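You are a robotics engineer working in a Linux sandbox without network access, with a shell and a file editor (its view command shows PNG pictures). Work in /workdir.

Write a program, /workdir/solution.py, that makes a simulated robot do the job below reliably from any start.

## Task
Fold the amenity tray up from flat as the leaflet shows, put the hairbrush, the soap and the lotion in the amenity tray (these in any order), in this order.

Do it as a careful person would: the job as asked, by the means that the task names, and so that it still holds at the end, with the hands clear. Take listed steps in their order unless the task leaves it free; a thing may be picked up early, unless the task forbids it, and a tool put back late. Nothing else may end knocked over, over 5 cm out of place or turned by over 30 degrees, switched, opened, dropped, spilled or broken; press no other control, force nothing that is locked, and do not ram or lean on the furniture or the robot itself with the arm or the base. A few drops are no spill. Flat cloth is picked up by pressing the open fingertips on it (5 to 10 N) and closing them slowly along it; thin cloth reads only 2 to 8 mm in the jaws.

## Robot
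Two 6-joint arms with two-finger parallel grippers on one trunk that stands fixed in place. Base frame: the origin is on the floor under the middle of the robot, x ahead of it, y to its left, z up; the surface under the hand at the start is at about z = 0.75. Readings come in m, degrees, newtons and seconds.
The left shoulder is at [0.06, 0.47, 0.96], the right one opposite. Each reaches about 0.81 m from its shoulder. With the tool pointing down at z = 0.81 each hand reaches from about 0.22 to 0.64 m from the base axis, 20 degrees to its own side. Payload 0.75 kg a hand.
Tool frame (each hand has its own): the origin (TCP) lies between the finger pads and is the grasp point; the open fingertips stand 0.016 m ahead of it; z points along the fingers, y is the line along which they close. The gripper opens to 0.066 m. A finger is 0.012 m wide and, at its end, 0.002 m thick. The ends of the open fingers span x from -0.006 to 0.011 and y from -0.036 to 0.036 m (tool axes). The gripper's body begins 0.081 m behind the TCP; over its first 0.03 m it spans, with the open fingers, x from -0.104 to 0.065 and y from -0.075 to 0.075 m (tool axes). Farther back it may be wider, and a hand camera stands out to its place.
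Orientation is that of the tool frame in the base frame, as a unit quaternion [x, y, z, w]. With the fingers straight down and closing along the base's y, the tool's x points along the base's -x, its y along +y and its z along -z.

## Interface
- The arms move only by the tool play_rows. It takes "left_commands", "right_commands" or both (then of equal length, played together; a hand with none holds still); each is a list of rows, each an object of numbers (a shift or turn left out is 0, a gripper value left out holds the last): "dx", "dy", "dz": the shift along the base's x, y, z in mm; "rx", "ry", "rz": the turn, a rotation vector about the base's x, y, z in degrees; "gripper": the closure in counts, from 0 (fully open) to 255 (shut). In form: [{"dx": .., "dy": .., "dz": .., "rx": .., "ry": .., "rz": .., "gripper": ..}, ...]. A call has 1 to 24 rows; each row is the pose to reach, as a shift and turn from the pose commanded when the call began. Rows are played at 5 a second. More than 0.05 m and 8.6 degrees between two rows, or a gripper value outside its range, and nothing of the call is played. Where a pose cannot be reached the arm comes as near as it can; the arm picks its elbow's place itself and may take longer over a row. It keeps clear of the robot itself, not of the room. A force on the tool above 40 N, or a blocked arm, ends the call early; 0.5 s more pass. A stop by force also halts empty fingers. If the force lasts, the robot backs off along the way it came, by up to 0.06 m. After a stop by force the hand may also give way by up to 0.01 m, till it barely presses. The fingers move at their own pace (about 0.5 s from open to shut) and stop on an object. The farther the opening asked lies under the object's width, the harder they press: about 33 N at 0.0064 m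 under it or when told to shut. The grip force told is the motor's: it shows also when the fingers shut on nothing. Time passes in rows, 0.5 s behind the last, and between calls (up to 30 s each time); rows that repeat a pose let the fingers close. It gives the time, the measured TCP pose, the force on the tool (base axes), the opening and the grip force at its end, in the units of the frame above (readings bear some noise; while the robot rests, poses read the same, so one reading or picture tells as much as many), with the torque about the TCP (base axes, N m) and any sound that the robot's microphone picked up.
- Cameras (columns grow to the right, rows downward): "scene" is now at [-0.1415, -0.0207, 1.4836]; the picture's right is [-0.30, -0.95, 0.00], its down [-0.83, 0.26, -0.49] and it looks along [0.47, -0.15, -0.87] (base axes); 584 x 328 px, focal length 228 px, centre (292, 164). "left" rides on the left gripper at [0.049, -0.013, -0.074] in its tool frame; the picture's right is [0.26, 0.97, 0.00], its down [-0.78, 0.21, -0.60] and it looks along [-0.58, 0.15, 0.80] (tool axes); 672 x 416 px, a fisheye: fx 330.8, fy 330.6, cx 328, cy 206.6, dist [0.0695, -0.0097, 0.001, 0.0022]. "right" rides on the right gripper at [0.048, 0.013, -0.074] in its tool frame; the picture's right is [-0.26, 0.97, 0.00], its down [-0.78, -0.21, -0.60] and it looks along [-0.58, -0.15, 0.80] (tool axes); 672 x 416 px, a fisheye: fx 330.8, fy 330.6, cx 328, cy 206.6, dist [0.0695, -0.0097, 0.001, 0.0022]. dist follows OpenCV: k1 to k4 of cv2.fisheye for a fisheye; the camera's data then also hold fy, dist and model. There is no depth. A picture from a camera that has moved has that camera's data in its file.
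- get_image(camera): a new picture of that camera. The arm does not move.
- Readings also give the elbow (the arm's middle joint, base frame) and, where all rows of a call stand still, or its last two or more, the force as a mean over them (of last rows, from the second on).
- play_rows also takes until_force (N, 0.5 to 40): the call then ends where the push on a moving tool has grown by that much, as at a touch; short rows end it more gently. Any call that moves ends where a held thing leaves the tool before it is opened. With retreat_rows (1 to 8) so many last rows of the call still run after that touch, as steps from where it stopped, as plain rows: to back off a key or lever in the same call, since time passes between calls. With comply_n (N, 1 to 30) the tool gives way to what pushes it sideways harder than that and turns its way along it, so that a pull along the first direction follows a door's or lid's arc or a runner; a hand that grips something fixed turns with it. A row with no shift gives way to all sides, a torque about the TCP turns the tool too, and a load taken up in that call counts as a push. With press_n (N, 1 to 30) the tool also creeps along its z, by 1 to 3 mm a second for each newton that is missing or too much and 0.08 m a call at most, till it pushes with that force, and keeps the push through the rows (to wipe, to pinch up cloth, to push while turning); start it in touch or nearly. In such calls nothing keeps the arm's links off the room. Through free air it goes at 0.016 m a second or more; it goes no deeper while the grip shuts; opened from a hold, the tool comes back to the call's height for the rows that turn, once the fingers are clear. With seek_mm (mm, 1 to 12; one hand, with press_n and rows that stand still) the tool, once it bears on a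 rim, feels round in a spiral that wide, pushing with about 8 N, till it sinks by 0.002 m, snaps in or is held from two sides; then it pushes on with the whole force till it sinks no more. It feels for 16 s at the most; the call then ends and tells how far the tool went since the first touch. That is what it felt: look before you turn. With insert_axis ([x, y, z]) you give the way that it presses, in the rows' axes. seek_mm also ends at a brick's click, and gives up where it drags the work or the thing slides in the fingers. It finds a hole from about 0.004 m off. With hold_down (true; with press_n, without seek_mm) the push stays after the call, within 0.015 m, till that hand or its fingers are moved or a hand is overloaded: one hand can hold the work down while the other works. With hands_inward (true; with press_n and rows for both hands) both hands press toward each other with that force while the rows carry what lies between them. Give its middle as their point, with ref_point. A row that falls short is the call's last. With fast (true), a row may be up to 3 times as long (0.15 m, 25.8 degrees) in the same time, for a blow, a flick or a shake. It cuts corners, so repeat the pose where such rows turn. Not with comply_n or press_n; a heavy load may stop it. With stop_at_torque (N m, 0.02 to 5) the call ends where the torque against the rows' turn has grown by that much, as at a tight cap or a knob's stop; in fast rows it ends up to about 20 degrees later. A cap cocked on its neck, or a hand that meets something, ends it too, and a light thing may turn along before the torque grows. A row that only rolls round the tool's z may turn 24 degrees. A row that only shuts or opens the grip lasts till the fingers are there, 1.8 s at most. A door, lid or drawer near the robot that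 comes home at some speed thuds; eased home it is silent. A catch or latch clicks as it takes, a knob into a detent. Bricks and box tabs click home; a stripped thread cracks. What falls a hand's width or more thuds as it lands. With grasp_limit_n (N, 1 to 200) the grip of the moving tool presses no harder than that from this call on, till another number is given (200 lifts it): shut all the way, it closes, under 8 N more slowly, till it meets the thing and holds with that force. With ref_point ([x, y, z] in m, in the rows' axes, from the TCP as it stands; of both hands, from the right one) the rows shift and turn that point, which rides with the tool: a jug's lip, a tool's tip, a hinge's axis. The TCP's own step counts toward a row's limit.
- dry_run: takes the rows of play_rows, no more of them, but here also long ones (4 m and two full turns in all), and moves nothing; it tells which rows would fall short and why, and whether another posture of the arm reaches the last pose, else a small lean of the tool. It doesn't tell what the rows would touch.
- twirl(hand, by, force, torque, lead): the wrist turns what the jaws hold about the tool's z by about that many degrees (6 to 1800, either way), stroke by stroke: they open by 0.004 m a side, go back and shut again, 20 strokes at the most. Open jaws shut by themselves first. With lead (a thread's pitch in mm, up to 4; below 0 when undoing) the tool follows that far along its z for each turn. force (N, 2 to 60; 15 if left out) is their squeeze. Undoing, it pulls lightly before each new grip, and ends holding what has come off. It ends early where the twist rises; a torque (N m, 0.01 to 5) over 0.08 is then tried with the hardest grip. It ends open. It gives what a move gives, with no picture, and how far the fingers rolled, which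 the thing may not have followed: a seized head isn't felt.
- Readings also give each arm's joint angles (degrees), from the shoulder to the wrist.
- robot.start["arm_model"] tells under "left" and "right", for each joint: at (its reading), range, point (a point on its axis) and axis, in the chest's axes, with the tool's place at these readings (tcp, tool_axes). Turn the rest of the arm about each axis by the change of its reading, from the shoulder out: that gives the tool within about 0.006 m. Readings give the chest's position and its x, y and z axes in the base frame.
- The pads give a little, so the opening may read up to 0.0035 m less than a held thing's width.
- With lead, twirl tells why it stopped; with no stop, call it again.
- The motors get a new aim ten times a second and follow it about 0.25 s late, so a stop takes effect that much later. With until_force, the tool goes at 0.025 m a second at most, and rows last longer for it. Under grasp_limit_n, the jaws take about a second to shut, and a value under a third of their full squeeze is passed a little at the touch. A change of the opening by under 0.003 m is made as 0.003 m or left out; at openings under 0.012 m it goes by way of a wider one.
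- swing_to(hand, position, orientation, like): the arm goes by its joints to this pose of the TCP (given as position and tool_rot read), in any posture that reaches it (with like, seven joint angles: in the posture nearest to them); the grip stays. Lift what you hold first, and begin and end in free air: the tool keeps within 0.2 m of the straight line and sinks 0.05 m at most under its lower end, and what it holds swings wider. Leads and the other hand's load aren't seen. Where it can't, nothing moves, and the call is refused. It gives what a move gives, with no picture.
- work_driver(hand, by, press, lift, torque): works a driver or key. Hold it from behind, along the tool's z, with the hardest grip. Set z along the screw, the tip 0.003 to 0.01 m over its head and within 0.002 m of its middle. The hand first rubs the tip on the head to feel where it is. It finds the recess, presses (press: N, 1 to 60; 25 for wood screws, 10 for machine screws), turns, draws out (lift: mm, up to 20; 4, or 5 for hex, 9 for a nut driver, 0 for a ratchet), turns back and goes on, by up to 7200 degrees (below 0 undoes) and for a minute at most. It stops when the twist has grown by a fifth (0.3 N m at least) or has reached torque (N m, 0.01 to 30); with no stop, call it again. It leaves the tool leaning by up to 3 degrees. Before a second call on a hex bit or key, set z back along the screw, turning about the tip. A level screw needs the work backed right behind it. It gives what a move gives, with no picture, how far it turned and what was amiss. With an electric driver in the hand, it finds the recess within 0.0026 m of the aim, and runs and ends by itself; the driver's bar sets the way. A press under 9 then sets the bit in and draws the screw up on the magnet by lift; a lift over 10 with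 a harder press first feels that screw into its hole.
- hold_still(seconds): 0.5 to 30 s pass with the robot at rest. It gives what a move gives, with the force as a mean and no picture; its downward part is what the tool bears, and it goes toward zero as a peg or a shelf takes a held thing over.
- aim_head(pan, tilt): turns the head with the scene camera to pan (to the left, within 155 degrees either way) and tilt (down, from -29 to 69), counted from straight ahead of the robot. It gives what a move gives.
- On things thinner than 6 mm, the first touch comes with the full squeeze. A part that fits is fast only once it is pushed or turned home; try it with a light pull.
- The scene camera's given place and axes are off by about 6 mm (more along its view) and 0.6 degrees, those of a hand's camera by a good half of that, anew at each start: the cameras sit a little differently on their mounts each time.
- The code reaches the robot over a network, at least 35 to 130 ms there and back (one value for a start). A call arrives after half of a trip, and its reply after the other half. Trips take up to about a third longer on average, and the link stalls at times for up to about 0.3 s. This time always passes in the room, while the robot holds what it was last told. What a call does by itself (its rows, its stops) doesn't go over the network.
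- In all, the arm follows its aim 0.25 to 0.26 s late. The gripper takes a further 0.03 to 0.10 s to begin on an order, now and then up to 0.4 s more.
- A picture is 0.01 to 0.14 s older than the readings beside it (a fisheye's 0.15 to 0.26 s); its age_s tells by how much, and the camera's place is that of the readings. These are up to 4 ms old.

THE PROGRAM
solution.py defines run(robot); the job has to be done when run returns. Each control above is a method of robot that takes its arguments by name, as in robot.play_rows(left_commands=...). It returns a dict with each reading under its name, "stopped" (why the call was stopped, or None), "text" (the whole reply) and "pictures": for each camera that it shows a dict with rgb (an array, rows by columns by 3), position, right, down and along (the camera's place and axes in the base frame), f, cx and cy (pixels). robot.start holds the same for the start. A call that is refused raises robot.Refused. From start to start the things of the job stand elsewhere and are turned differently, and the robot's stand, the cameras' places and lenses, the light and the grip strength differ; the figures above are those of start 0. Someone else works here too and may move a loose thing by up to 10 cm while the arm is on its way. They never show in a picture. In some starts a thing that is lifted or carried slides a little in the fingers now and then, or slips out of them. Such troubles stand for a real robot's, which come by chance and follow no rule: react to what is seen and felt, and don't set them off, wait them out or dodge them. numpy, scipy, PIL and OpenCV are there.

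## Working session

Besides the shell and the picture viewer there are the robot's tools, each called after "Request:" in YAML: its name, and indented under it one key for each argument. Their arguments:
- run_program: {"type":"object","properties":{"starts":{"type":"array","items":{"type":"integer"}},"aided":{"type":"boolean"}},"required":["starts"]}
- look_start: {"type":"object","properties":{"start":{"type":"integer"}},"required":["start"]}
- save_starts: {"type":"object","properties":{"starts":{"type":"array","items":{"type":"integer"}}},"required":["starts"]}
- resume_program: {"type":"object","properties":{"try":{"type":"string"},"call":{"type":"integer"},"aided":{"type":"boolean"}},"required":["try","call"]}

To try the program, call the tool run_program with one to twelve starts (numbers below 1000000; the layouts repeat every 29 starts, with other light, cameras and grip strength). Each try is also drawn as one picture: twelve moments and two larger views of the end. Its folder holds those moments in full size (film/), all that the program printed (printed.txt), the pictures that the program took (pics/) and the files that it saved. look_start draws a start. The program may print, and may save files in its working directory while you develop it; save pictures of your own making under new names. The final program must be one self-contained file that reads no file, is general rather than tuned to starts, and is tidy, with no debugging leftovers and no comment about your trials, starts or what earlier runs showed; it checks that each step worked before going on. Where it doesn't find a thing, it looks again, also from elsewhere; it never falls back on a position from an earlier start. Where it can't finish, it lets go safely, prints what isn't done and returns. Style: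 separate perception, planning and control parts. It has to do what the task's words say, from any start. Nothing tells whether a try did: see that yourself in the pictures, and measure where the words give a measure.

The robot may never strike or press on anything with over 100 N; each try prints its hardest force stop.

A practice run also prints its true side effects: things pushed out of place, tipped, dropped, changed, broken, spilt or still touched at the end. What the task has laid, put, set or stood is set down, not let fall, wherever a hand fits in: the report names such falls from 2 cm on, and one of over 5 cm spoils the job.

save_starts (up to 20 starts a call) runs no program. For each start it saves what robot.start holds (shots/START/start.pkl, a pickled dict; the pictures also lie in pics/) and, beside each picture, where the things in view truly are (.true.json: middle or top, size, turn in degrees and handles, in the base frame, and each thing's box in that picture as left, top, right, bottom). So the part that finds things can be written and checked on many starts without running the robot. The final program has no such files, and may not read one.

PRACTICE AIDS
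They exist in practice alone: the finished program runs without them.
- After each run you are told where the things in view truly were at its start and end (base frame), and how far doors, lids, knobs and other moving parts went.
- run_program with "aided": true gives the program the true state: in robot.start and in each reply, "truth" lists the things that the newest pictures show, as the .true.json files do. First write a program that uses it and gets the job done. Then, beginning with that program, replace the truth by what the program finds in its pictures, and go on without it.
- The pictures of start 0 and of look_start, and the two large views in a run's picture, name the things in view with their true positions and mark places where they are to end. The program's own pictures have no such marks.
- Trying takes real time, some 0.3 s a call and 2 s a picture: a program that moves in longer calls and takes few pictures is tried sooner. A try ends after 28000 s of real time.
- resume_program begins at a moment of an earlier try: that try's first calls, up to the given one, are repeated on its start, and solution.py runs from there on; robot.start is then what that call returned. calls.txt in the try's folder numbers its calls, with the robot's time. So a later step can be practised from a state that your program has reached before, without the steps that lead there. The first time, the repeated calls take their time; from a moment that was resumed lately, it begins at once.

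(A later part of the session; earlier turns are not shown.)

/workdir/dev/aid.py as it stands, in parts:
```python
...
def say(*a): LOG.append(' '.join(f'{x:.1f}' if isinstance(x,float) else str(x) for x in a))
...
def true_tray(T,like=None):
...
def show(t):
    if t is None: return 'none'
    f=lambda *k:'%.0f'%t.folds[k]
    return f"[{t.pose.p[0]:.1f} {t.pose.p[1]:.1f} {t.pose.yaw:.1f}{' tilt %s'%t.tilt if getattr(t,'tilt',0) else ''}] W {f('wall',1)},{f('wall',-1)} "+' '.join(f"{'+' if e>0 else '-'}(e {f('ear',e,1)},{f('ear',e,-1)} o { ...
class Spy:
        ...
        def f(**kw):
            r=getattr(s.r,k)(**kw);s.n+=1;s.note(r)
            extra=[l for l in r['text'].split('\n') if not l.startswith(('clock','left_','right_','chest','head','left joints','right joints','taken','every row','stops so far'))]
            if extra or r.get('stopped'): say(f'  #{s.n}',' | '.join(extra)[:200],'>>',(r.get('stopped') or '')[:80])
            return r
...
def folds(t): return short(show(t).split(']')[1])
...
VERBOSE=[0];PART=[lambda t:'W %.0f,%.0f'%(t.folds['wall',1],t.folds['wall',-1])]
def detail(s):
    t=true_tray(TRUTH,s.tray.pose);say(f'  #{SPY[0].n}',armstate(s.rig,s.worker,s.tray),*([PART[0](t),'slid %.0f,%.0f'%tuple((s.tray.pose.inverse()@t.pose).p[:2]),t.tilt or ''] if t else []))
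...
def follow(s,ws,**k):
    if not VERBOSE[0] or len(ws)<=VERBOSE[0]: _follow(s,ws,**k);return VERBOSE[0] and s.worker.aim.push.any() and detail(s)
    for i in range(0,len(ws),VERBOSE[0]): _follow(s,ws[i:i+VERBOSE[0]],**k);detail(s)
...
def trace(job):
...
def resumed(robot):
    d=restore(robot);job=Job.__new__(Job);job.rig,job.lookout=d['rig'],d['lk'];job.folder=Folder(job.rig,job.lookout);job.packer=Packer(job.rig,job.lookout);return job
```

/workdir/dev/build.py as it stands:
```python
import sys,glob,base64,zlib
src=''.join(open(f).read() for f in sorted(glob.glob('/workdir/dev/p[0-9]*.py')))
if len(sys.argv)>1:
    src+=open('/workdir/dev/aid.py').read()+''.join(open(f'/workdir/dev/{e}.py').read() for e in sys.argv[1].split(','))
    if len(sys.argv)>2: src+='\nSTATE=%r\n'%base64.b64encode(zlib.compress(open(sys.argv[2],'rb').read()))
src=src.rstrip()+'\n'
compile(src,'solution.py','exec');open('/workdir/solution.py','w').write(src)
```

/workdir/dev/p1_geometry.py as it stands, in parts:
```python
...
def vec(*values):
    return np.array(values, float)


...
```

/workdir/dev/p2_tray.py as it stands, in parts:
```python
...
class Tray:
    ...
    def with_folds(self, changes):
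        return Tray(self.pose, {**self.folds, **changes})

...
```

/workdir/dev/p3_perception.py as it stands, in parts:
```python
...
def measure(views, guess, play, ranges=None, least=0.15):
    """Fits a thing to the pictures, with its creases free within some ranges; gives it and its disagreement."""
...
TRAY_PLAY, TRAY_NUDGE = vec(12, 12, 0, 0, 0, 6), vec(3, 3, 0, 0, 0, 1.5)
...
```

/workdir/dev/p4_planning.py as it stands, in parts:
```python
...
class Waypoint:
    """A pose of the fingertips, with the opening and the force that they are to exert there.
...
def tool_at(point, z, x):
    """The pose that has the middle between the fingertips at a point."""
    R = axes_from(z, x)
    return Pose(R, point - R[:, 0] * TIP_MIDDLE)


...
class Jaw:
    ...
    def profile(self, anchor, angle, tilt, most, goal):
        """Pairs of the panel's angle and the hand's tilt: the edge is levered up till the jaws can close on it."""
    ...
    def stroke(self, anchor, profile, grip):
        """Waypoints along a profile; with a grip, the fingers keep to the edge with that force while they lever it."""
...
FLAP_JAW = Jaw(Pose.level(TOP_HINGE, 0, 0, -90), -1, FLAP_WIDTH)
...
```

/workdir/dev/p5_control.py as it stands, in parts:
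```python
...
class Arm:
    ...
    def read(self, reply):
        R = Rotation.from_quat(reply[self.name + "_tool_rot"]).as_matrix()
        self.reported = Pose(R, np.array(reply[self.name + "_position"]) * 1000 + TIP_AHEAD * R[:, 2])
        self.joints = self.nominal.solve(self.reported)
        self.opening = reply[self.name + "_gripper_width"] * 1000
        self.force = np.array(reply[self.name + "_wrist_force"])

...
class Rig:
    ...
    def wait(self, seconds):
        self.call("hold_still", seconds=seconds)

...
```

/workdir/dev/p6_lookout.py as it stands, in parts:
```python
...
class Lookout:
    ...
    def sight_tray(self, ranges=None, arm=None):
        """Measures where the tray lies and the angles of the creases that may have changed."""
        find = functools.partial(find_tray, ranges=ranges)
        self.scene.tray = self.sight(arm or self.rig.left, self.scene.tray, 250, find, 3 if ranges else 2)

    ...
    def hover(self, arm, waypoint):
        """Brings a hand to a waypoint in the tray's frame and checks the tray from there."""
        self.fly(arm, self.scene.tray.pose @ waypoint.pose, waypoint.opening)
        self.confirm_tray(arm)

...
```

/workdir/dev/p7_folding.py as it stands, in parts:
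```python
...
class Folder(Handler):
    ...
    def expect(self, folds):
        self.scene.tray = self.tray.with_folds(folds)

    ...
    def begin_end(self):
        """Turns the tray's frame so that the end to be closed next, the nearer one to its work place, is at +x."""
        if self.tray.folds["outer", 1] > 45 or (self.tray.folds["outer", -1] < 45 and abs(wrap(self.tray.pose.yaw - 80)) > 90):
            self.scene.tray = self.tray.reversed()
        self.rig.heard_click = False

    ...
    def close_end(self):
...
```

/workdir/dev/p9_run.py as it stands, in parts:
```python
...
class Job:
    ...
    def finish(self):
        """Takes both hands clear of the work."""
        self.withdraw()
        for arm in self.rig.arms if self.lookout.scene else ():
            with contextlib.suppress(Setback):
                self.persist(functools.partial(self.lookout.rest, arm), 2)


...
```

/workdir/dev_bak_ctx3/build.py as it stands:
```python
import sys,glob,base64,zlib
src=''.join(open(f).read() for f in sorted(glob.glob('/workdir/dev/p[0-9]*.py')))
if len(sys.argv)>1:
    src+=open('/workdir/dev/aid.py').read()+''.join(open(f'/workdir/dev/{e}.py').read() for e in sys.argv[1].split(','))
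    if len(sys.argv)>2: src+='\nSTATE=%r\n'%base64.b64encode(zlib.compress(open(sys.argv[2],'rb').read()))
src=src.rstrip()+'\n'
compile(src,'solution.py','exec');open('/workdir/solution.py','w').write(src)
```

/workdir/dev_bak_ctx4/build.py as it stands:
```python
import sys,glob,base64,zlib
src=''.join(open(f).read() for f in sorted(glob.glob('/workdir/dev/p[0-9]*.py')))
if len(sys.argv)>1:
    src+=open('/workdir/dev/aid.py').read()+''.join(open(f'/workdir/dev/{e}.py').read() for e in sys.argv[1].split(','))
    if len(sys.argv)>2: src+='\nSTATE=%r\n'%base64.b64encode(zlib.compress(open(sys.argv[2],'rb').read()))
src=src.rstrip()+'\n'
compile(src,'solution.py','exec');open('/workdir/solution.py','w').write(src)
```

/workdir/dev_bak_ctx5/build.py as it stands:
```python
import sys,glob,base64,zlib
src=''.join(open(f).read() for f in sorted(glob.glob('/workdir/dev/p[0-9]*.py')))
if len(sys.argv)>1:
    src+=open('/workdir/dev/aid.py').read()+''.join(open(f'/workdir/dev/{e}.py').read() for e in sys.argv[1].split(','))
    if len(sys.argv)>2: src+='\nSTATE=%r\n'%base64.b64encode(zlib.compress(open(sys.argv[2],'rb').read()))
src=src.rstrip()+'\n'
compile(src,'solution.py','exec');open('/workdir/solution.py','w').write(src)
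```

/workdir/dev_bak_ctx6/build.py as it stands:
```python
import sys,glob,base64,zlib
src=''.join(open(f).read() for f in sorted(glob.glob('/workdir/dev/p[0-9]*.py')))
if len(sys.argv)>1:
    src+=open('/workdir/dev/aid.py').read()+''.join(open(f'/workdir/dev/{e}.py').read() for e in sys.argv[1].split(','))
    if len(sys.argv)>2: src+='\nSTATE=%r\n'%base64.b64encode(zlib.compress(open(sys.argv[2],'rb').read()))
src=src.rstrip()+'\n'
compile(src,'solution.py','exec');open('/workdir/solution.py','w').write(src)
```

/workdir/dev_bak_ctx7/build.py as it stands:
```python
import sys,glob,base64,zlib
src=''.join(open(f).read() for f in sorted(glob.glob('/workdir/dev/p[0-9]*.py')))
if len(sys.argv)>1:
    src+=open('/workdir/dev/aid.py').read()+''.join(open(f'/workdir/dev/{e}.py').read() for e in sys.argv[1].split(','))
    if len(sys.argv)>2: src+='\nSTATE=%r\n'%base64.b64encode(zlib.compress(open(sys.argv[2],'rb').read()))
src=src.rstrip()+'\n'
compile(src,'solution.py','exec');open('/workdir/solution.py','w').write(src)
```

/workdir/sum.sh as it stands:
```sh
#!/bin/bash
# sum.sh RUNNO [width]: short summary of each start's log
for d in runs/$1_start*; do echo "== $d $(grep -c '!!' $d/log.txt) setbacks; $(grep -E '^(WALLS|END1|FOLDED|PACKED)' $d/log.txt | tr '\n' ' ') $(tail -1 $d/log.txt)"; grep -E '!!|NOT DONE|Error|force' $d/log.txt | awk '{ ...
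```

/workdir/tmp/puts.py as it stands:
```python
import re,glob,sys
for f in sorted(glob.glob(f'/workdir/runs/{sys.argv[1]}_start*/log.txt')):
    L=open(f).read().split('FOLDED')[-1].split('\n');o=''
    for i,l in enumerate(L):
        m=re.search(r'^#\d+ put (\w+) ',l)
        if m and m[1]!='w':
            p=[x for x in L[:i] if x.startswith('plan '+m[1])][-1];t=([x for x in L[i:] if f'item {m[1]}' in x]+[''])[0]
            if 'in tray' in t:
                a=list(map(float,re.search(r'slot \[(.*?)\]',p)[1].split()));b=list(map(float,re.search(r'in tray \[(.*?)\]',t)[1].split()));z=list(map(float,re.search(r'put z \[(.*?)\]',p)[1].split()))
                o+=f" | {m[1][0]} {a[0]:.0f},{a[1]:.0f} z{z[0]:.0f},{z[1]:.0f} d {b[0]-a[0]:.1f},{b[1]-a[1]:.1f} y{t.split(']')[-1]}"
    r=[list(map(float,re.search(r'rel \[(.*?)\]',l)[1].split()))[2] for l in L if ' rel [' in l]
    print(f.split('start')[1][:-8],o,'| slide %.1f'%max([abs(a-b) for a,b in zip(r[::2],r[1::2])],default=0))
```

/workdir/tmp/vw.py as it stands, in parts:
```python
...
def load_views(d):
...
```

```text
truly, parts that move: amenity tray front wall turns from 90 (shut) to 0 (open) degrees: -0 at the start, -0 to 149.3 on the way, 89.4 at the end; amenity tray left front ear turns from 90 (shut) to 0 (open) degrees: -0 at the start, -31.2 to 138.5 on the way, 89.5 at the end; amenity tray right front ear turns from 90 (shut) to 0 (open) degrees: 0 at the start, -31.2 to 141.8 on the way, 89.5 at the end; amenity tray left outer wall turns from 90 (shut) to 0 (open) degrees: 0 at the start, -0.1 to 90.5 on the way, 89.4 at the end; amenity tray left wall top turns from 90 (shut) to 0 (open) degrees: -0 at the start, -0 to 98.9 on the way, 90.2 at the end; amenity tray right outer wall turns from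 90 (shut) to 0 (open) degrees: 0 at the start, -0.1 to 90.5 on the way, 89.4 at the end; amenity tray left inner wall turns from 90 (shut) to 0 (open) degrees: -0 at the start, -0 to 108.4 on the way, 89 at the end; amenity tray right wall top turns from 90 (shut) to 0 (open) degrees: -0 at the start, -0 to 99.1 on the way, 91 at the end

start 83: the program ran to its end; ended at 1536 s after 660 calls; force stops 0; side effects: none; picture: runs/083_start83/film.png
truly, at the start (base frame, m): amenity tray middle [0.543, 0.229, 0.751], turned -110.0 degrees; hairbrush middle [0.422, -0.109, 0.768], turned -119.0 degrees; amenity tray inside top [0.547, 0.228, 0.753], turned -110.0 degrees; soap middle [0.514, -0.115, 0.769], turned -119.0 degrees; lotion middle [0.47, -0.193, 0.795], turned -119.0 degrees; amenity tray front wall middle [0.465, 0.258, 0.751], turned to -0.0 degrees (shut 90.0, open 0.0); amenity tray left front ear middle [0.508, 0.371, 0.751], turned to -0.0 degrees (shut 90.0, open 0.0); toiletries board middle [0.464, -0.133, 0.754], turned -119.0 degrees; amenity tray right front ear middle [0.425, 0.144, 0.751], turned to 0.0 degrees (shut 90.0, open 0.0); amenity tray left outer wall middle [0.585, 0.345, 0.751], turned to 0.0 degrees (shut 90.0, open 0.0); amenity tray left wall top middle [0.595, 0.37, 0.751], turned to -0.0 degrees (shut 90.0, open 0.0); amenity tray right inner wall middle [0.483, 0.063, 0.751], turned to -0.0 degrees (shut 90.0, open 0.0); amenity tray right outer wall middle [0.502, 0.114, 0.751], turned to 0.0 degrees (shut 90.0, open 0.0); amenity tray left inner wall middle [0.604, 0.396, 0.751], turned to -0.0 degrees (shut 90.0, open 0.0); amenity tray right wall top middle [0.492, 0.089, 0.751], turned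 to -0.0 degrees (shut 90.0, open 0.0); amenity tray back wall middle [0.622, 0.201, 0.751], turned to -0.0 degrees (shut 90.0, open 0.0)
truly, at the end (base frame, m): amenity tray middle [0.427, 0.058, 0.751], turned 7.0 degrees; hairbrush middle [0.414, 0.082, 0.763], turned -173.0 degrees; amenity tray inside top [0.427, 0.062, 0.753], turned 7.0 degrees; soap middle [0.388, 0.028, 0.764], turned -83.0 degrees; lotion middle [0.47, 0.044, 0.79], turned -82.0 degrees; teaspoon middle [0.385, -0.56, 0.757], turned -82.0 degrees; surface spray bottle trigger middle [0.62, -0.545, 0.93], turned to -0.0 degrees (shut 0.0, open 20.0); coaster middle [0.385, -0.695, 0.753], turned -90.0 degrees; sponge middle [0.475, -0.68, 0.766]; surface spray bottle middle [0.65, -0.54, 0.862], turned 10.0 degrees
truly, parts that move: amenity tray front wall turns from 90 (shut) to 0 (open) degrees: -0 at the start, -0 to 148.5 on the way, 89.4 at the end; amenity tray left front ear turns from 90 (shut) to 0 (open) degrees: -0 at the start, -27.8 to 139.5 on the way, 89.5 at the end; amenity tray right front ear turns from 90 (shut) to 0 (open) degrees: 0 at the start, -27.8 to 145.5 on the way, 89.5 at the end; amenity tray left outer wall turns from 90 (shut) to 0 (open) degrees: 0 at the start, -0.1 to 90.5 on the way, 89.4 at the end; amenity tray left wall top turns from 90 (shut) to 0 (open) degrees: -0 at the start, -0 to 98.7 on the way, 93.5 at the end; amenity tray right inner wall turns from 90 (shut) to 0 (open) degrees: -0 at the start, -0 to 108.8 on the way, 87.4 at the end; amenity tray right outer wall turns from 90 (shut) to 0 (open) degrees: 0 at the start, -0.1 to 90.5 on the way, 89.4 at the end; amenity tray left inner wall turns from 90 (shut) to 0 (open) degrees: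 -0 at the start, -0 to 110 on the way, 85.7 at the end

start 85: the program ran to its end; ended at 2079 s after 922 calls; force stops 0; side effects: none; picture: runs/083_start85/film.png
truly, at the start (base frame, m): amenity tray middle [0.31, 0.128, 0.751], turned 117.0 degrees; hairbrush middle [0.346, -0.247, 0.768], turned 75.0 degrees; amenity tray inside top [0.307, 0.126, 0.753], turned 117.0 degrees; soap middle [0.255, -0.264, 0.769], turned 75.0 degrees; lotion middle [0.279, -0.177, 0.795], turned 75.0 degrees; folding leaflet middle [0.519, -0.264, 0.883], turned -88.0 degrees; toiletries board middle [0.299, -0.234, 0.754], turned 75.0 degrees; amenity tray front wall middle [0.385, 0.165, 0.751], turned to -0.0 degrees (shut 90.0, open 0.0); amenity tray left outer wall middle [0.366, 0.018, 0.751], turned to 0.0 degrees (shut 90.0, open 0.0); amenity tray back wall middle [0.236, 0.09, 0.751], turned to -0.0 degrees (shut 90.0, open 0.0); amenity tray left front ear middle [0.438, 0.057, 0.751], turned to -0.0 degrees (shut 90.0, open 0.0); amenity tray left wall top middle [0.378, -0.006, 0.751], turned to -0.0 degrees (shut 90.0, open 0.0); amenity tray left back ear middle [0.292, -0.017, 0.751], turned to 0.0 degrees (shut 90.0, open 0.0); surface spray bottle trigger middle [0.47, -0.545, 0.93], turned to -0.0 degrees (shut 0.0, open 20.0); amenity tray left inner wall middle [0.39, -0.03, 0.751], turned to -0.0 degrees (shut 90.0, open 0.0); amenity tray right outer wall middle [0.255, 0.237, 0.751], turned to 0.0 degrees (shut 90.0, open 0.0)
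truly, at the end (base frame, m): amenity tray middle [0.395, 0.13, 0.751], turned -101.0 degrees; hairbrush middle [0.346, -0.247, 0.768], turned 75.0 degrees; amenity tray inside top [0.399, 0.129, 0.753], turned -101.0 degrees; soap middle [0.255, -0.264, 0.769], turned 75.0 degrees; lotion middle [0.279, -0.177, 0.795], turned 75.0 degrees; surface spray bottle trigger middle [0.47, -0.545, 0.93], turned to -0.0 degrees (shut 0.0, open 20.0); teaspoon middle [0.235, -0.56, 0.757], turned -82.0 degrees; surface spray bottle middle [0.5, -0.54, 0.862], turned 10.0 degrees; sponge middle [0.325, -0.68, 0.766]; coaster middle [0.235, -0.695, 0.753], turned -90.0 degrees; toiletries board middle [0.299, -0.234, 0.754], turned 75.0 degrees; folding leaflet middle [0.524, -0.27, 0.883], turned -88.0 degrees; amenity tray left wall top middle [0.413, 0.223, 0.799], turned to 91.5 degrees (shut 90.0, open 0.0); amenity tray left outer wall middle [0.413, 0.227, 0.776], turned to 89.4 degrees (shut 90.0, open 0.0); amenity tray left inner wall middle [0.412, 0.22, 0.776], turned to 87.7 degrees (shut 90.0, open 0.0); kettle cord middle [0.531, -0.648, 0.762]
truly, parts that move: amenity tray front wall turns from 90 (shut) to 0 (open) degrees: -0 at the start, -0 to 149.4 on the way, 89.3 at the end; amenity tray left outer wall turns from 90 (shut) to 0 (open) degrees: 0 at the start, -0.1 to 90.5 on the way, 89.4 at the end; amenity tray back wall turns from 90 (shut) to 0 (open) degrees: -0 at the start, -0 to 143.9 on the way, 89.3 at the end; amenity tray left front ear turns from 90 (shut) to 0 (open) degrees: -0 at the start, -31.6 to 136.9 on the way, 89.5 at the end; amenity tray left wall top turns from 90 (shut) to 0 (open) degrees: -0 at the start, -0 to 99.7 on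 the way, 91.5 at the end; amenity tray left back ear turns from 90 (shut) to 0 (open) degrees: 0 at the start, -16.4 to 143.4 on the way, 89.5 at the end; surface spray bottle trigger turns from 0 (shut) to 20 (open) degrees: -0 at the start, -0 to -0 on the way, -0 at the end; amenity tray left inner wall turns from 90 (shut) to 0 (open) degrees: -0 at the start, -0 to 110.4 on the way, 87.7 at the end
```

```bash
cd /workdir; ./sum.sh 083 140 8; python3 tmp/puts.py 083
```

```text
== runs/083_start58 0 setbacks; WALLS END1 FOLDED PACKED  calls 663 real 1755.4
== runs/083_start61 0 setbacks; WALLS END1 FOLDED PACKED  calls 671 real 1711.6
== runs/083_start70 0 setbacks; WALLS END1 FOLDED PACKED  calls 657 real 1682.9
== runs/083_start71 4 setbacks; WALLS END1 FOLDED PACKED  calls 733 real 1892.8
#619 !! doubt the soap has moved
== runs/083_start72 0 setbacks; WALLS END1 FOLDED PACKED  calls 700 real 1861.5
== runs/083_start73 2 setbacks; WALLS END1 FOLDED PACKED  calls 718 real 1805.9
#645 !! transfer what the fingers held has left them
== runs/083_start74 0 setbacks; WALLS END1 FOLDED PACKED  calls 628 real 1694.3
== runs/083_start75 11 setbacks; WALLS  calls 569 real 1603.2
#382 !! close_end the end's flap does not come up
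#435 !! roll_flap the fingers did not close on the three layers of the end wall
#466 !! roll_flap the fingers did not close on the three layers of the end wall
#496 !! roll_flap the fingers did not close on the three layers of the end wall
#527 !! roll_flap the fingers did not close on the three layers of the end wall
#558 !! roll_flap the fingers did not close on the three layers of the end wall
NOT DONE the fingers did not close on the three layers of the end wall
== runs/083_start77 0 setbacks; WALLS END1 FOLDED PACKED  calls 669 real 1754.0
== runs/083_start78 2 setbacks; WALLS END1 FOLDED PACKED  calls 673 real 1758.0
#598 !! transfer what the fingers held has left them
== runs/083_start83 0 setbacks; WALLS END1 FOLDED PACKED  calls 660 real 1817.2
== runs/083_start85 32 setbacks; WALLS END1 FOLDED  calls 922 real 2215.9
#529 !! plan_packing there is no way to get the hairbrush and the soap and the lotion into the tray
#555 !! plan_packing there is no way to get the hairbrush and the soap and the lotion into the tray
#581 !! plan_packing there is no way to get the hairbrush and the soap and the lotion into the tray
#607 !! plan_packing there is no way to get the hairbrush and the soap and the lotion into the tray
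#633 !! plan_packing there is no way to get the hairbrush and the soap and the lotion into the tray
#659 !! plan_packing there is no way to get the hairbrush and the soap and the lotion into the tray
#685 !! plan_packing there is no way to get the hairbrush and the soap and the lotion into the tray
#711 !! plan_packing there is no way to get the hairbrush and the soap and the lotion into the tray
58  | h -8,31 z0,3 d -1.4,-3.7 y -0 | s 38,-24 z0,0 d 0.0,1.0 y 90 | l -40,-19 z0,0 d -2.1,-1.8 y 82 | slide 1.0
61  | h -8,31 z0,3 d -3.0,-6.4 y -1 | s 38,-24 z2,-0 d -6.0,-3.2 y 89 | l -40,-19 z0,0 d -7.0,-1.1 y 35 | slide 2.3
70  | h -8,31 z0,3 d -0.4,-2.3 y 0 | s 38,-24 z0,0 d 3.1,2.0 y -90 | l -40,-19 z0,0 d 3.0,0.3 y 75 | slide 0.6
71  | h -8,31 z2,3 d -0.2,-5.6 y 0 | s 38,-24 z2,2 d -2.2,0.4 y -90 | l -40,-19 z2,-0 d -2.1,0.4 y -31 | slide 0.4
72  | h -8,31 z0,3 d -0.5,-1.2 y -1 | s 38,-24 z2,2 d -4.2,-1.3 y -89 | l -40,-19 z0,0 d -1.2,1.4 y 66 | slide 4.1
73  | h -8,31 z2,3 d -1.9,-2.9 y -0 | s 38,-24 z2,-2 d -2.7,2.0 y 90 | l -40,-19 z0,0 d -2.8,-0.5 y 45 | slide 0.6
74  | h -8,31 z0,3 d 0.3,-2.2 y 0 | s 38,-24 z2,-0 d -1.0,-2.0 y 90 | l -40,-19 z0,0 d -0.8,-0.3 y 34 | slide 2.7
75  | slide 0.0
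77  | h -8,31 z0,3 d -0.8,-2.9 y -0 | s 38,-24 z0,0 d 0.1,2.7 y 90 | l -40,-19 z0,0 d -1.1,-0.8 y -40 | slide 0.6
78  | h -8,-31 z0,-3 d -4.1,4.4 y 0 | s 38,24 z2,-2 d -4.9,-1.2 y -90 | l -40,25 z0,2 d -0.6,-5.7 y -90 tilt 90 | slide 10.8
83  | l 40,-19 z2,4 d 0.7,1.0 y -89 | h -8,31 z2,3 d -1.3,-5.3 y 0 | s -40,-25 z0,2 d -1.7,0.0 y -90 | slide 0.3
85  | slide 0.0
```

```bash
cd /workdir; sed -n '/WALLS/,$p' runs/083_start75/log.txt | cut -c1-200 | head -50
```

```text
WALLS
#325 stroke at [146.3   0. ] 0.0 from 0.0 to 0.0
#331 sight 0.000 0.001 err [-0.3 -1.2] -0.2 T [363.6 137.5 65.5] W 89,93 +(e -14,-35 o -0,0,nan) -(e -14,-35 o 0,-0,-0) |  W 87,96 +(e -21,-33 o 0,0,0) -(e 0,-33 o 0,0,0)
#342 stroke at [146.3   0. ] 0.0 from 0.0 to 0.0
#348 sight 0.000 0.002 err [ 0.2 -1.8] -0.3 T [358.5 130.9 64.5] W 89,93 +(e -14,-35 o -0,0,nan) -(e -14,-35 o 0,-0,-0) |  W 87,96 +(e -21,-33 o 0,0,0) -(e 0,-33 o 0,0,0)
#359 stroke at [146.3   0. ] 0.0 from 0.0 to 0.0
#365 sight 0.000 0.002 err [ 0.6 -1.3] -0.4 T [358.4 129.1 64.2] W 89,93 +(e -14,-35 o -0,1,nan) -(e -14,-35 o 0,-0,-0) |  W 87,96 +(e -21,-33 o 0,0,0) -(e 0,-33 o 0,0,0)
#376 stroke at [146.3   0. ] 0.0 from 0.0 to 0.0
#382 sight 0.001 0.002 err [ 0.5 -1.3] -0.4 T [354.4 121.9 63.8] W 89,93 +(e -14,-34 o -0,0,nan) -(e -14,-34 o 0,0,-0) |  W 87,96 +(e -21,-33 o 0,0,0) -(e 0,-33 o 0,0,0)
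#382 !! close_end the end's flap does not come up
#391 sight 0.000 err [ 0.3 -0.4] -0.0 T [354.4 121.9 63.9] W 89,93 +(e -14,-34 o -0,0,27) -(e -14,-34 o 0,0,nan) |  W 89,95 +(e -14,-35 o 0,17,11) -(e 0,-33 o 0,0,0)
hold_down []  #398 tip 126,58,99 e -0,-2,0 F 0,2,0 w 65.9/66 G 0  W 89,93 +(e -14,nan o 0,0,27) slid 2,0 
  holder [-37.8  -2.4   2. ] lean 30 F [ 0.2 -1.2 13.7]
fold_ear [1]  #409 tip 93,29,96 e 1,0,-3 F -1,-1,-2 w 25.0/25 G 0  W 88,93 +(e 82,nan o 0,0,27) slid 2,1 
fold_ear [-1]  #421 tip 93,-29,99 e 1,-1,-0 F 1,-0,-2 w 25.0/25 G 0  W 88,86 +(e 82,86 o 0,0,nan) slid 1,2 
raise_flap []  #428 tip 180,-2,126 e -1,-2,0 F 0,-1,-2 w 49.9/50 G 0  W 86,86 +(e nan,86 o 43,2,68) slid 2,2 
#435 !! roll_flap the fingers did not close on the three layers of the end wall
#435 !! close_end the fingers did not close on the three layers of the end wall
backed off left
backed off right
#452 sight 0.000 0.006 0.000 err [ 0.1 -0.5] 0.2 T [350.5 122.8 64.5] W 89,87 +(e 85,86 o 44,0,73) -(e -14,-34 o 0,0,nan) |  W 89,89 +(e 24,86 o 38,51,25) -(e 0,-33 o 0,0,0)
hold_down []  #458 tip 125,57,99 e -1,-2,0 F 0,1,0 w 65.9/66 G 0  W 89,87 +(e 85,86 o 44,0,73) slid 1,1 
  holder [-37.8  -2.4   2. ] lean 30 F [ 0.3  2.3 13.8]
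#466 !! roll_flap the fingers did not close on the three layers of the end wall
#466 !! close_end the fingers did not close on the three layers of the end wall
backed off left
backed off right
#482 sight 0.000 0.001 err [-0.5 -1. ] 0.2 T [351.2 124.0 64.3] W 87,87 +(e 83,86 o 44,1,73) -(e -14,-34 o 0,0,nan) |  W 86,89 +(e 41,87 o 38,45,33) -(e 0,-33 o 0,0,0)
hold_down []  #488 tip 125,58,100 e -1,-1,2 F -0,1,1 w 65.9/66 G 0  W 87,87 +(e 83,nan o 44,1,73) slid 2,1 
  holder [-37.8  -2.4   2. ] lean 30 F [-1.4 -3.6 19. ]
#496 !! roll_flap the fingers did not close on the three layers of the end wall
#496 !! close_end the fingers did not close on the three layers of the end wall
backed off left
backed off right
#513 sight 0.000 0.001 err [-0.9 -0.9] 0.2 T [350.0 125.4 64.2] W 85,87 +(e 82,86 o 44,1,73) -(e -14,-34 o 0,0,nan) |  W 85,89 +(e 61,81 o 38,42,35) -(e 0,-33 o 0,0,0)
hold_down []  #519 tip 126,58,99 e 0,-1,0 F 1,2,0 w 65.5/66 G 0  W 85,87 +(e 82,86 o 44,1,73) slid 1,1 
  holder [-37.8  -2.4   2. ] lean 30 F [ 3.1  3.9 14.8]
#527 !! roll_flap the fingers did not close on the three layers of the end wall
#527 !! close_end the fingers did not close on the three layers of the end wall
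backed off left
backed off right
#544 sight 0.000 0.002 err [-0.  -1.2] 0.1 T [346.0 123.5 64.2] W 85,87 +(e 82,86 o 44,2,72) -(e -14,-34 o 0,0,nan) |  W 85,89 +(e 71,83 o 38,51,26) -(e 0,-33 o 0,0,0)
hold_down []  #550 tip 126,58,99 e 0,-2,0 F 0,1,0 w 65.5/66 G 0  W 85,87 +(e 82,86 o 44,2,72) slid 2,1 
  holder [-37.8  -2.4   2. ] lean 30 F [-2.1 -3.6 17.3]
#558 !! roll_flap the fingers did not close on the three layers of the end wall
#558 !! close_end the fingers did not close on the three layers of the end wall
NOT DONE the fingers did not close on the three layers of the end wall
backed off left
backed off right
FINAL [348.1 126.4 64.2] W nan,nan +(e 82,86 o 44,1,73) -(e nan,nan o nan,nan,nan)
```

```bash
cd /workdir; cat > tmp/fl.py <<'E'
__name__='x';exec(open('/workdir/tmp/vw.py').read())
# inner-flap angle by vision after each flap stroke
for d in [d for a in sys.argv[1:] for d in sorted(glob.glob('/workdir/runs/'+a))]:
    L=open(d+'/log.txt').read().split('\n');V,F=load_views(d);o=d.split('/')[-1]
    for i,l in enumerate(L):
        if 'stroke at [146' in l and ' sight' in L[i+1]:
            n=int(L[i+1].split()[0][1:]);f=[f for f in F if f['fit'][-1]==n and isinstance(f['result'],Tray)][-1];vs=[V[k] for k in f['fit']]
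            t,w=measure(vs,f['result'].with_folds({('inner',1):10.}),TRAY_PLAY,{('inner',1):(0,70)})
            tr=[true_tray(v.truth,t.pose) for v in V.values() if n-4<=v.n<=n+(12 if 'stroke' not in L[i+2] else 0)]
            tr=[x.folds['inner',1] for x in tr if x and np.isfinite(x.folds['inner',1])]
            o+=f" | to {l.split()[-1]} seen {t.folds['inner',1]:.0f} true {tr[0] if tr else -1:.0f}"
    print(o,flush=True)
E
python3 tmp/fl.py '083_start*' '082_start*' 2>&1 | cut -c1-260; ls runs/083_start75/cp* | tr '\n' ' ' | sed 's/runs.083_start75.//g'
```

```text
083_start58 | to 39.3 seen 8 true 8 | to 39.3 seen 9 true 9
083_start61 | to 39.3 seen 5 true 8 | to 39.3 seen 7 true 9
083_start70 | to 37.8 seen 3 true 7 | to 39.3 seen 6 true 9
083_start71 | to 37.7 seen 7 true 8 | to 38.4 seen 7 true 8
083_start72 | to 38.2 seen 7 true 8 | to 39.2 seen 6 true 8
083_start73 | to 38.0 seen 4 true 7 | to 38.2 seen 7 true 8
083_start74 | to 38.1 seen 7 true 8 | to 37.6 seen 3 true 7
083_start75 | to 0.0 seen 4 true 8 | to 0.0 seen 11 true 17 | to 0.0 seen 15 true 21 | to 0.0 seen 18 true 27
083_start77 | to 38.4 seen 2 true 8 | to 39.3 seen 5 true 8
083_start78 | to 38.2 seen 4 true 8 | to 38.7 seen 8 true 9
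083_start83 | to 38.0 seen 7 true 7 | to 38.9 seen 9 true 8
083_start85 | to 38.9 seen 7 true 9 | to 38.9 seen 8 true 10
082_start30 | to 38.7 seen 3 true 9 | to 38.1 seen 5 true 8
082_start31 | to 36.6 seen 4 true 8 | to 37.9 seen 9 true 9
082_start33 | to 38.2 seen 6 true 8 | to 39.0 seen 10 true 10
082_start34 | to 38.4 seen 11 true 10 | to 39.2 seen 9 true 9
082_start35 | to 38.9 seen 9 true 10 | to 39.3 seen 9 true 11
082_start36 | to 38.8 seen 5 true 7 | to 39.3 seen 9 true 8
082_start37 | to 38.6 seen 9 true 9 | to 38.2 seen 8 true 8
082_start38 | to 39.2 seen 8 true 10 | to 39.2 seen 8 true 10
082_start39 | to 39.3 seen 8 true 8 | to 39.3 seen 8 true 9
082_start40 | to 38.5 seen 5 true 8 | to 38.9 seen 5 true 7
082_start47 | to 39.1 seen 7 true 11 | to 39.3 seen 11 true 10
082_start50 | to 38.9 seen 10 true 10 | to 38.7 seen 9 true 8
cp106.pkl cp126.pkl cp146.pkl cp166.pkl cp186.pkl cp207.pkl cp227.pkl cp251.pkl cp271.pkl cp293.pkl cp314.pkl cp331.pkl cp348.pkl cp365.pkl cp382.pkl cp391.pkl cp452.pkl cp482.pkl cp513.pkl cp544.pkl cp72.pkl cp85.pkl 
```

```bash
cd /workdir; cat > dev/e5.py <<'E'
def experiment(robot):
    job=resumed(robot);trace(job);lk=job.lookout;rig=job.rig;f=job.folder
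    f.begin_end()
    def see(): lk.sight_tray({('inner',1):(0,70)})
    def lift(grip): f.stroke(FLAP_JAW, 0.0, lambda anchor, tilt: FLAP_JAW.profile(anchor, 0.0, tilt, 31, 0), grip)
    try:
        see();VERBOSE[0]=3;lift(11.);VERBOSE[0]=0;see()
        lift(14.);see();lift(9.);see();lift(17.);see()
        p=lambda z,n=0:Waypoint(tool_at(vec(186,0,z),-Z,-X),20.,-n*Z)
        lk.hover(f.worker,p(80));f.follow([p(30)]);f.follow([p(3),p(3,10)],stride=4);detail(f);rig.wait(10);f.follow([p(3),p(80)]);f.expect({('inner',1):0.});see()
        lift(11.);see();f.expect({('inner',1):8.})
        f.close_end();say('END1')
    finally: job.finish();say('FINAL',show(true_tray(TRUTH)))
E
python3 dev/build.py e5 runs/083_start75/cp314.pkl; grep -n "^314\|^313\|^315" runs/083_start75/calls.txt | cut -c1-100; sed -n '/^#293/,/WALLS/p' runs/083_start75/log.txt | cut -c1-120
```

```text
313:313 709.5 s hold_still
314:314 709.7 s get_image
315:315 718.3 s play_rows
#293 sight 0.000 0.000 err [-1.   0.3] -0.1 T [380.0 141.1 65.4] W 89,69 +(e -14,-0 o 0,-0,-0) -(e -14,0 o 0,-0,nan) |  
#305 stroke at [-30. -59.] 0 from 70.0 to 150.0
#314 sight 0.038 0.000 err [-0.5 -1.4] -0.1 T [370.0 145.5 66.2] W 89,93 +(e -14,-35 o 0,-0,-0) -(e -14,-35 o 0,-0,nan) 
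WALLS
```

Request:
resume_program:
  try: "083_start75"
  call: 314
  aided: true

```text
start 75: the program ran to its end; ended at 1107 s after 185 calls; force stops 0; side effects: none; picture: runs/084_start75/film.png
truly, at the start (base frame, m): amenity tray middle [0.396, 0.113, 0.751], turned 65.0 degrees; hairbrush middle [0.315, -0.233, 0.768], turned -72.0 degrees; amenity tray inside top [0.393, 0.114, 0.753], turned 65.0 degrees; soap middle [0.382, -0.169, 0.769], turned -72.0 degrees; lotion middle [0.41, -0.254, 0.795], turned -72.0 degrees; toiletries board middle [0.361, -0.218, 0.754], turned -72.0 degrees; amenity tray left inner wall middle [0.32, -0.047, 0.751], turned to -0.0 degrees (shut 90.0, open 0.0); amenity tray left wall top middle [0.332, -0.023, 0.751], turned to -0.0 degrees (shut 90.0, open 0.0); amenity tray back wall middle [0.321, 0.148, 0.751], turned to -0.0 degrees (shut 90.0, open 0.0); amenity tray left front ear middle [0.418, -0.032, 0.751], turned to -0.0 degrees (shut 90.0, open 0.0); amenity tray left outer wall middle [0.344, 0.002, 0.751], turned to 0.0 degrees (shut 90.0, open 0.0); amenity tray left back ear middle [0.271, 0.039, 0.751], turned to 0.0 degrees (shut 90.0, open 0.0); amenity tray front wall middle [0.471, 0.077, 0.751], turned to -0.0 degrees (shut 90.0, open 0.0); amenity tray right back ear middle [0.374, 0.257, 0.751], turned to -0.0 degrees (shut 90.0, open 0.0); amenity tray right outer wall middle [0.449, 0.223, 0.751], turned to 0.0 degrees (shut 90.0, open 0.0); folding leaflet middle [0.583, -0.287, 0.883], turned -93.0 degrees
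truly, at the end (base frame, m): amenity tray middle [0.354, 0.134, 0.751], turned 66.0 degrees; hairbrush middle [0.315, -0.233, 0.768], turned -72.0 degrees; amenity tray inside top [0.351, 0.135, 0.753], turned 66.0 degrees; soap middle [0.382, -0.169, 0.769], turned -72.0 degrees; lotion middle [0.41, -0.254, 0.795], turned -72.0 degrees; surface spray bottle trigger middle [0.52, -0.595, 0.93], turned to -0.0 degrees (shut 0.0, open 20.0); teaspoon middle [0.285, -0.61, 0.757], turned -82.0 degrees; amenity tray right inner wall middle [0.412, 0.26, 0.8], turned to 80.4 degrees (shut 90.0, open 0.0); amenity tray right wall top middle [0.414, 0.264, 0.776], turned to 1.3 degrees (shut 90.0, open 0.0); amenity tray right back ear middle [0.362, 0.236, 0.776], turned to 86.4 degrees (shut 90.0, open 0.0); surface spray bottle middle [0.55, -0.59, 0.862], turned 10.0 degrees; amenity tray right outer wall middle [0.404, 0.243, 0.763], turned to 28.4 degrees (shut 90.0, open 0.0); toiletries board middle [0.361, -0.218, 0.754], turned -72.0 degrees; sponge middle [0.375, -0.73, 0.766]; coaster middle [0.285, -0.745, 0.753], turned -90.0 degrees; amenity tray right front ear middle [0.427, 0.207, 0.776], turned to 85.7 degrees (shut 90.0, open 0.0)
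truly, parts that move: amenity tray left inner wall turns from 90 (shut) to 0 (open) degrees: -0 at the start, -0 to -0 on the way, -0 at the end; amenity tray left wall top turns from 90 (shut) to 0 (open) degrees: -0 at the start, -0 to -0 on the way, -0 at the end; amenity tray back wall turns from 90 (shut) to 0 (open) degrees: -0 at the start, -0 to 149 on the way, 85.6 at the end; amenity tray left front ear turns from 90 (shut) to 0 (open) degrees: -0 at the start, -62.9 to 0.1 on the way, -34.5 at the end; amenity tray left outer wall turns from 90 (shut) to 0 (open) degrees: 0 at the start, 0 to 0.4 on the way, 0.1 at the end; amenity tray left back ear turns from 90 (shut) to 0 (open) degrees: 0 at the start, -29.9 to 0.1 on the way, -14.4 at the end; amenity tray front wall turns from 90 (shut) to 0 (open) degrees: -0 at the start, -0 to 155.3 on the way, 85.3 at the end; amenity tray right back ear turns from 90 (shut) to 0 (open) degrees: -0 at the start, -29.9 to 145.1 on the way, 86.4 at the end
```

```bash
cd /workdir; sed 's/ -(e [^)]*)//g; s/W [0-9]*,[0-9]* //g' runs/084_start75/log.txt | cut -c1-150 | head -50
```

```text
#323 sight 0.001 err [ 0.2 -1.1] -0.2 T [370.0 145.5 66.2] +(e -14,-35 o 0,-0,-0) |  +(e -21,-33 o 0,0,0)
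#326 confirm 0.000 err [-1.2  3.3] -1.1
  #328 tip 170,0,2 e 1,0,-0 F -1,-1,3 w 62.8/63 G 0  +(e -14,-35 o -0,0,-0) slid 1,-3 
  #329 tip 170,0,2 e 1,0,0 F 1,-2,18 w 62.4/63 G 0  +(e -14,-35 o -0,0,-0) slid 1,-3 
  #330 tip 170,0,2 e 1,0,0 F 2,-2,29 w 62.4/63 G 0  +(e -14,-35 o -0,0,-0) slid 1,-3 
  #331 tip 169,0,2 e 1,0,0 F 1,-1,30 w 60.8/48 G 8  +(e -14,-35 o -0,0,-0) slid 2,-3 
  #332 tip 169,1,5 e -0,1,0 F -0,-3,23 w 60.5/47 G 11  +(e -14,-35 o -0,3,3) slid 1,-3 
  #333 tip 168,1,9 e -0,1,0 F 0,1,26 w 60.1/47 G 9  +(e -14,-35 o -0,8,8) slid 1,-3 
  #334 tip 167,1,13 e -0,1,1 F -0,4,27 w 59.3/46 G 10  +(e -14,-35 o -0,13,13) slid 1,-3 
  #335 tip 169,1,15 e 4,1,-0 F 2,1,25 w 51.1/45 G 10  +(e -14,-35 o -0,12,20) slid 1,-3 
  #336 tip 169,1,17 e 6,1,-1 F 1,4,24 w 48.4/45 G 6  +(e -14,-35 o -0,9,28) slid 1,-3 
  #338 tip 172,-0,13 e 2,-0,1 F 1,-3,2 w 65.5/66 G 0  +(e -14,-35 o -0,0,8) slid -7,-1 
  #339 tip 173,0,4 e 1,0,1 F 1,0,2 w 65.9/66 G 0  +(e -14,-35 o -0,0,8) slid -9,-1 
#340 stroke at [146.3   0. ] 0.0 from 0.0 to 38.2
#349 sight 0.000 err [ 0.4 -1.1] -0.2 T [363.7 138.2 65.4] +(e -14,-35 o -0,0,8) |  +(e -21,-33 o 0,0,4)
#360 stroke at [146.3   0. ] 0.0 from 0.0 to 0.0
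#369 sight 0.000 0.001 err [ 0.6 -1.2] -0.3 T [357.0 130.8 64.4] +(e -14,-35 o -0,0,17) |  +(e -21,-33 o 0,0,12)
#380 stroke at [146.3   0. ] 0.0 from 0.0 to 0.0
#389 sight 0.000 0.000 err [ 0.3 -1.5] -0.1 T [355.5 127.4 64.2] +(e -14,-35 o -0,1,20) |  +(e -21,-33 o 0,0,16)
#400 stroke at [146.3   0. ] 0.0 from 0.0 to 0.0
#409 sight 0.000 0.000 err [ 0.2 -1.2] -0.2 T [356.0 128.1 64.1] +(e -14,-35 o -0,1,33) |  +(e -21,-33 o 0,0,27)
  #415 tip 186,2,4 e -0,2,1 F -0,0,12 w 20.3/20 G 0  +(e -14,-35 o -3,-5,8) slid 1,4 1
#428 sight 0.010 0.000 err [ 0.2 -1.5] -0.1 T [355.4 127.9 64.4] +(e -14,-35 o -0,-1,18) |  +(e -21,-33 o 0,0,13)
#439 stroke at [146.3   0. ] 0.0 from 0.0 to 0.0
#448 sight 0.000 0.000 err [ 0.2 -1.3] -0.1 T [356.1 128.8 64.3] +(e -14,-34 o -0,1,27) |  +(e -21,-33 o 0,0,22)
hold_down []  #455 tip 121,57,100 e -0,-1,1 F 0,1,2 w 65.9/66 G 0  +(e -14,nan o 0,1,27) slid -1,-4 
  holder [-37.8  -2.4   2. ] lean 30 F [ 0.3 -0.5 13.9]
fold_ear [1]  #466 tip 90,28,99 e -2,-1,-0 F 0,0,-3 w 25.0/25 G 0  +(e 86,-34 o 0,1,27) slid -4,2 
fold_ear [-1]  #477 tip 94,-28,97 e 2,0,-2 F 0,-1,-2 w 25.0/25 G 0  +(e 86,86 o 0,1,27) slid 4,0 
raise_flap []  #484 tip 180,-0,125 e -0,-0,-1 F 0,-1,-3 w 49.9/50 G 0  +(e 86,nan o 37,2,65) slid 4,0 
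#490 !! roll_flap the fingers did not close on the three layers of the end wall
#490 !! close_end the fingers did not close on the three layers of the end wall
backed off left
backed off right
FINAL [354.2 133.8 65.6] W nan,nan +(e 86,86 o 28,1,80)
Traceback (most recent call last):
  File "solution.py", line 2441, in run
    try: experiment(spy)
         ~~~~~~~~~~^^^^^
  File "solution.py", line 2540, in experiment
    f.close_end();say('END1')
    ~~~~~~~~~~~^^
  File "solution.py", line 2459, in g
    try: r=f(*a,**k)
           ~^^^^^^^^
  File "solution.py", line 2199, in close_end
    self.roll_end()
    ~~~~~~~~~~~~~^^
  File "solution.py", line 2179, in roll_end
    self.roll_flap()
```

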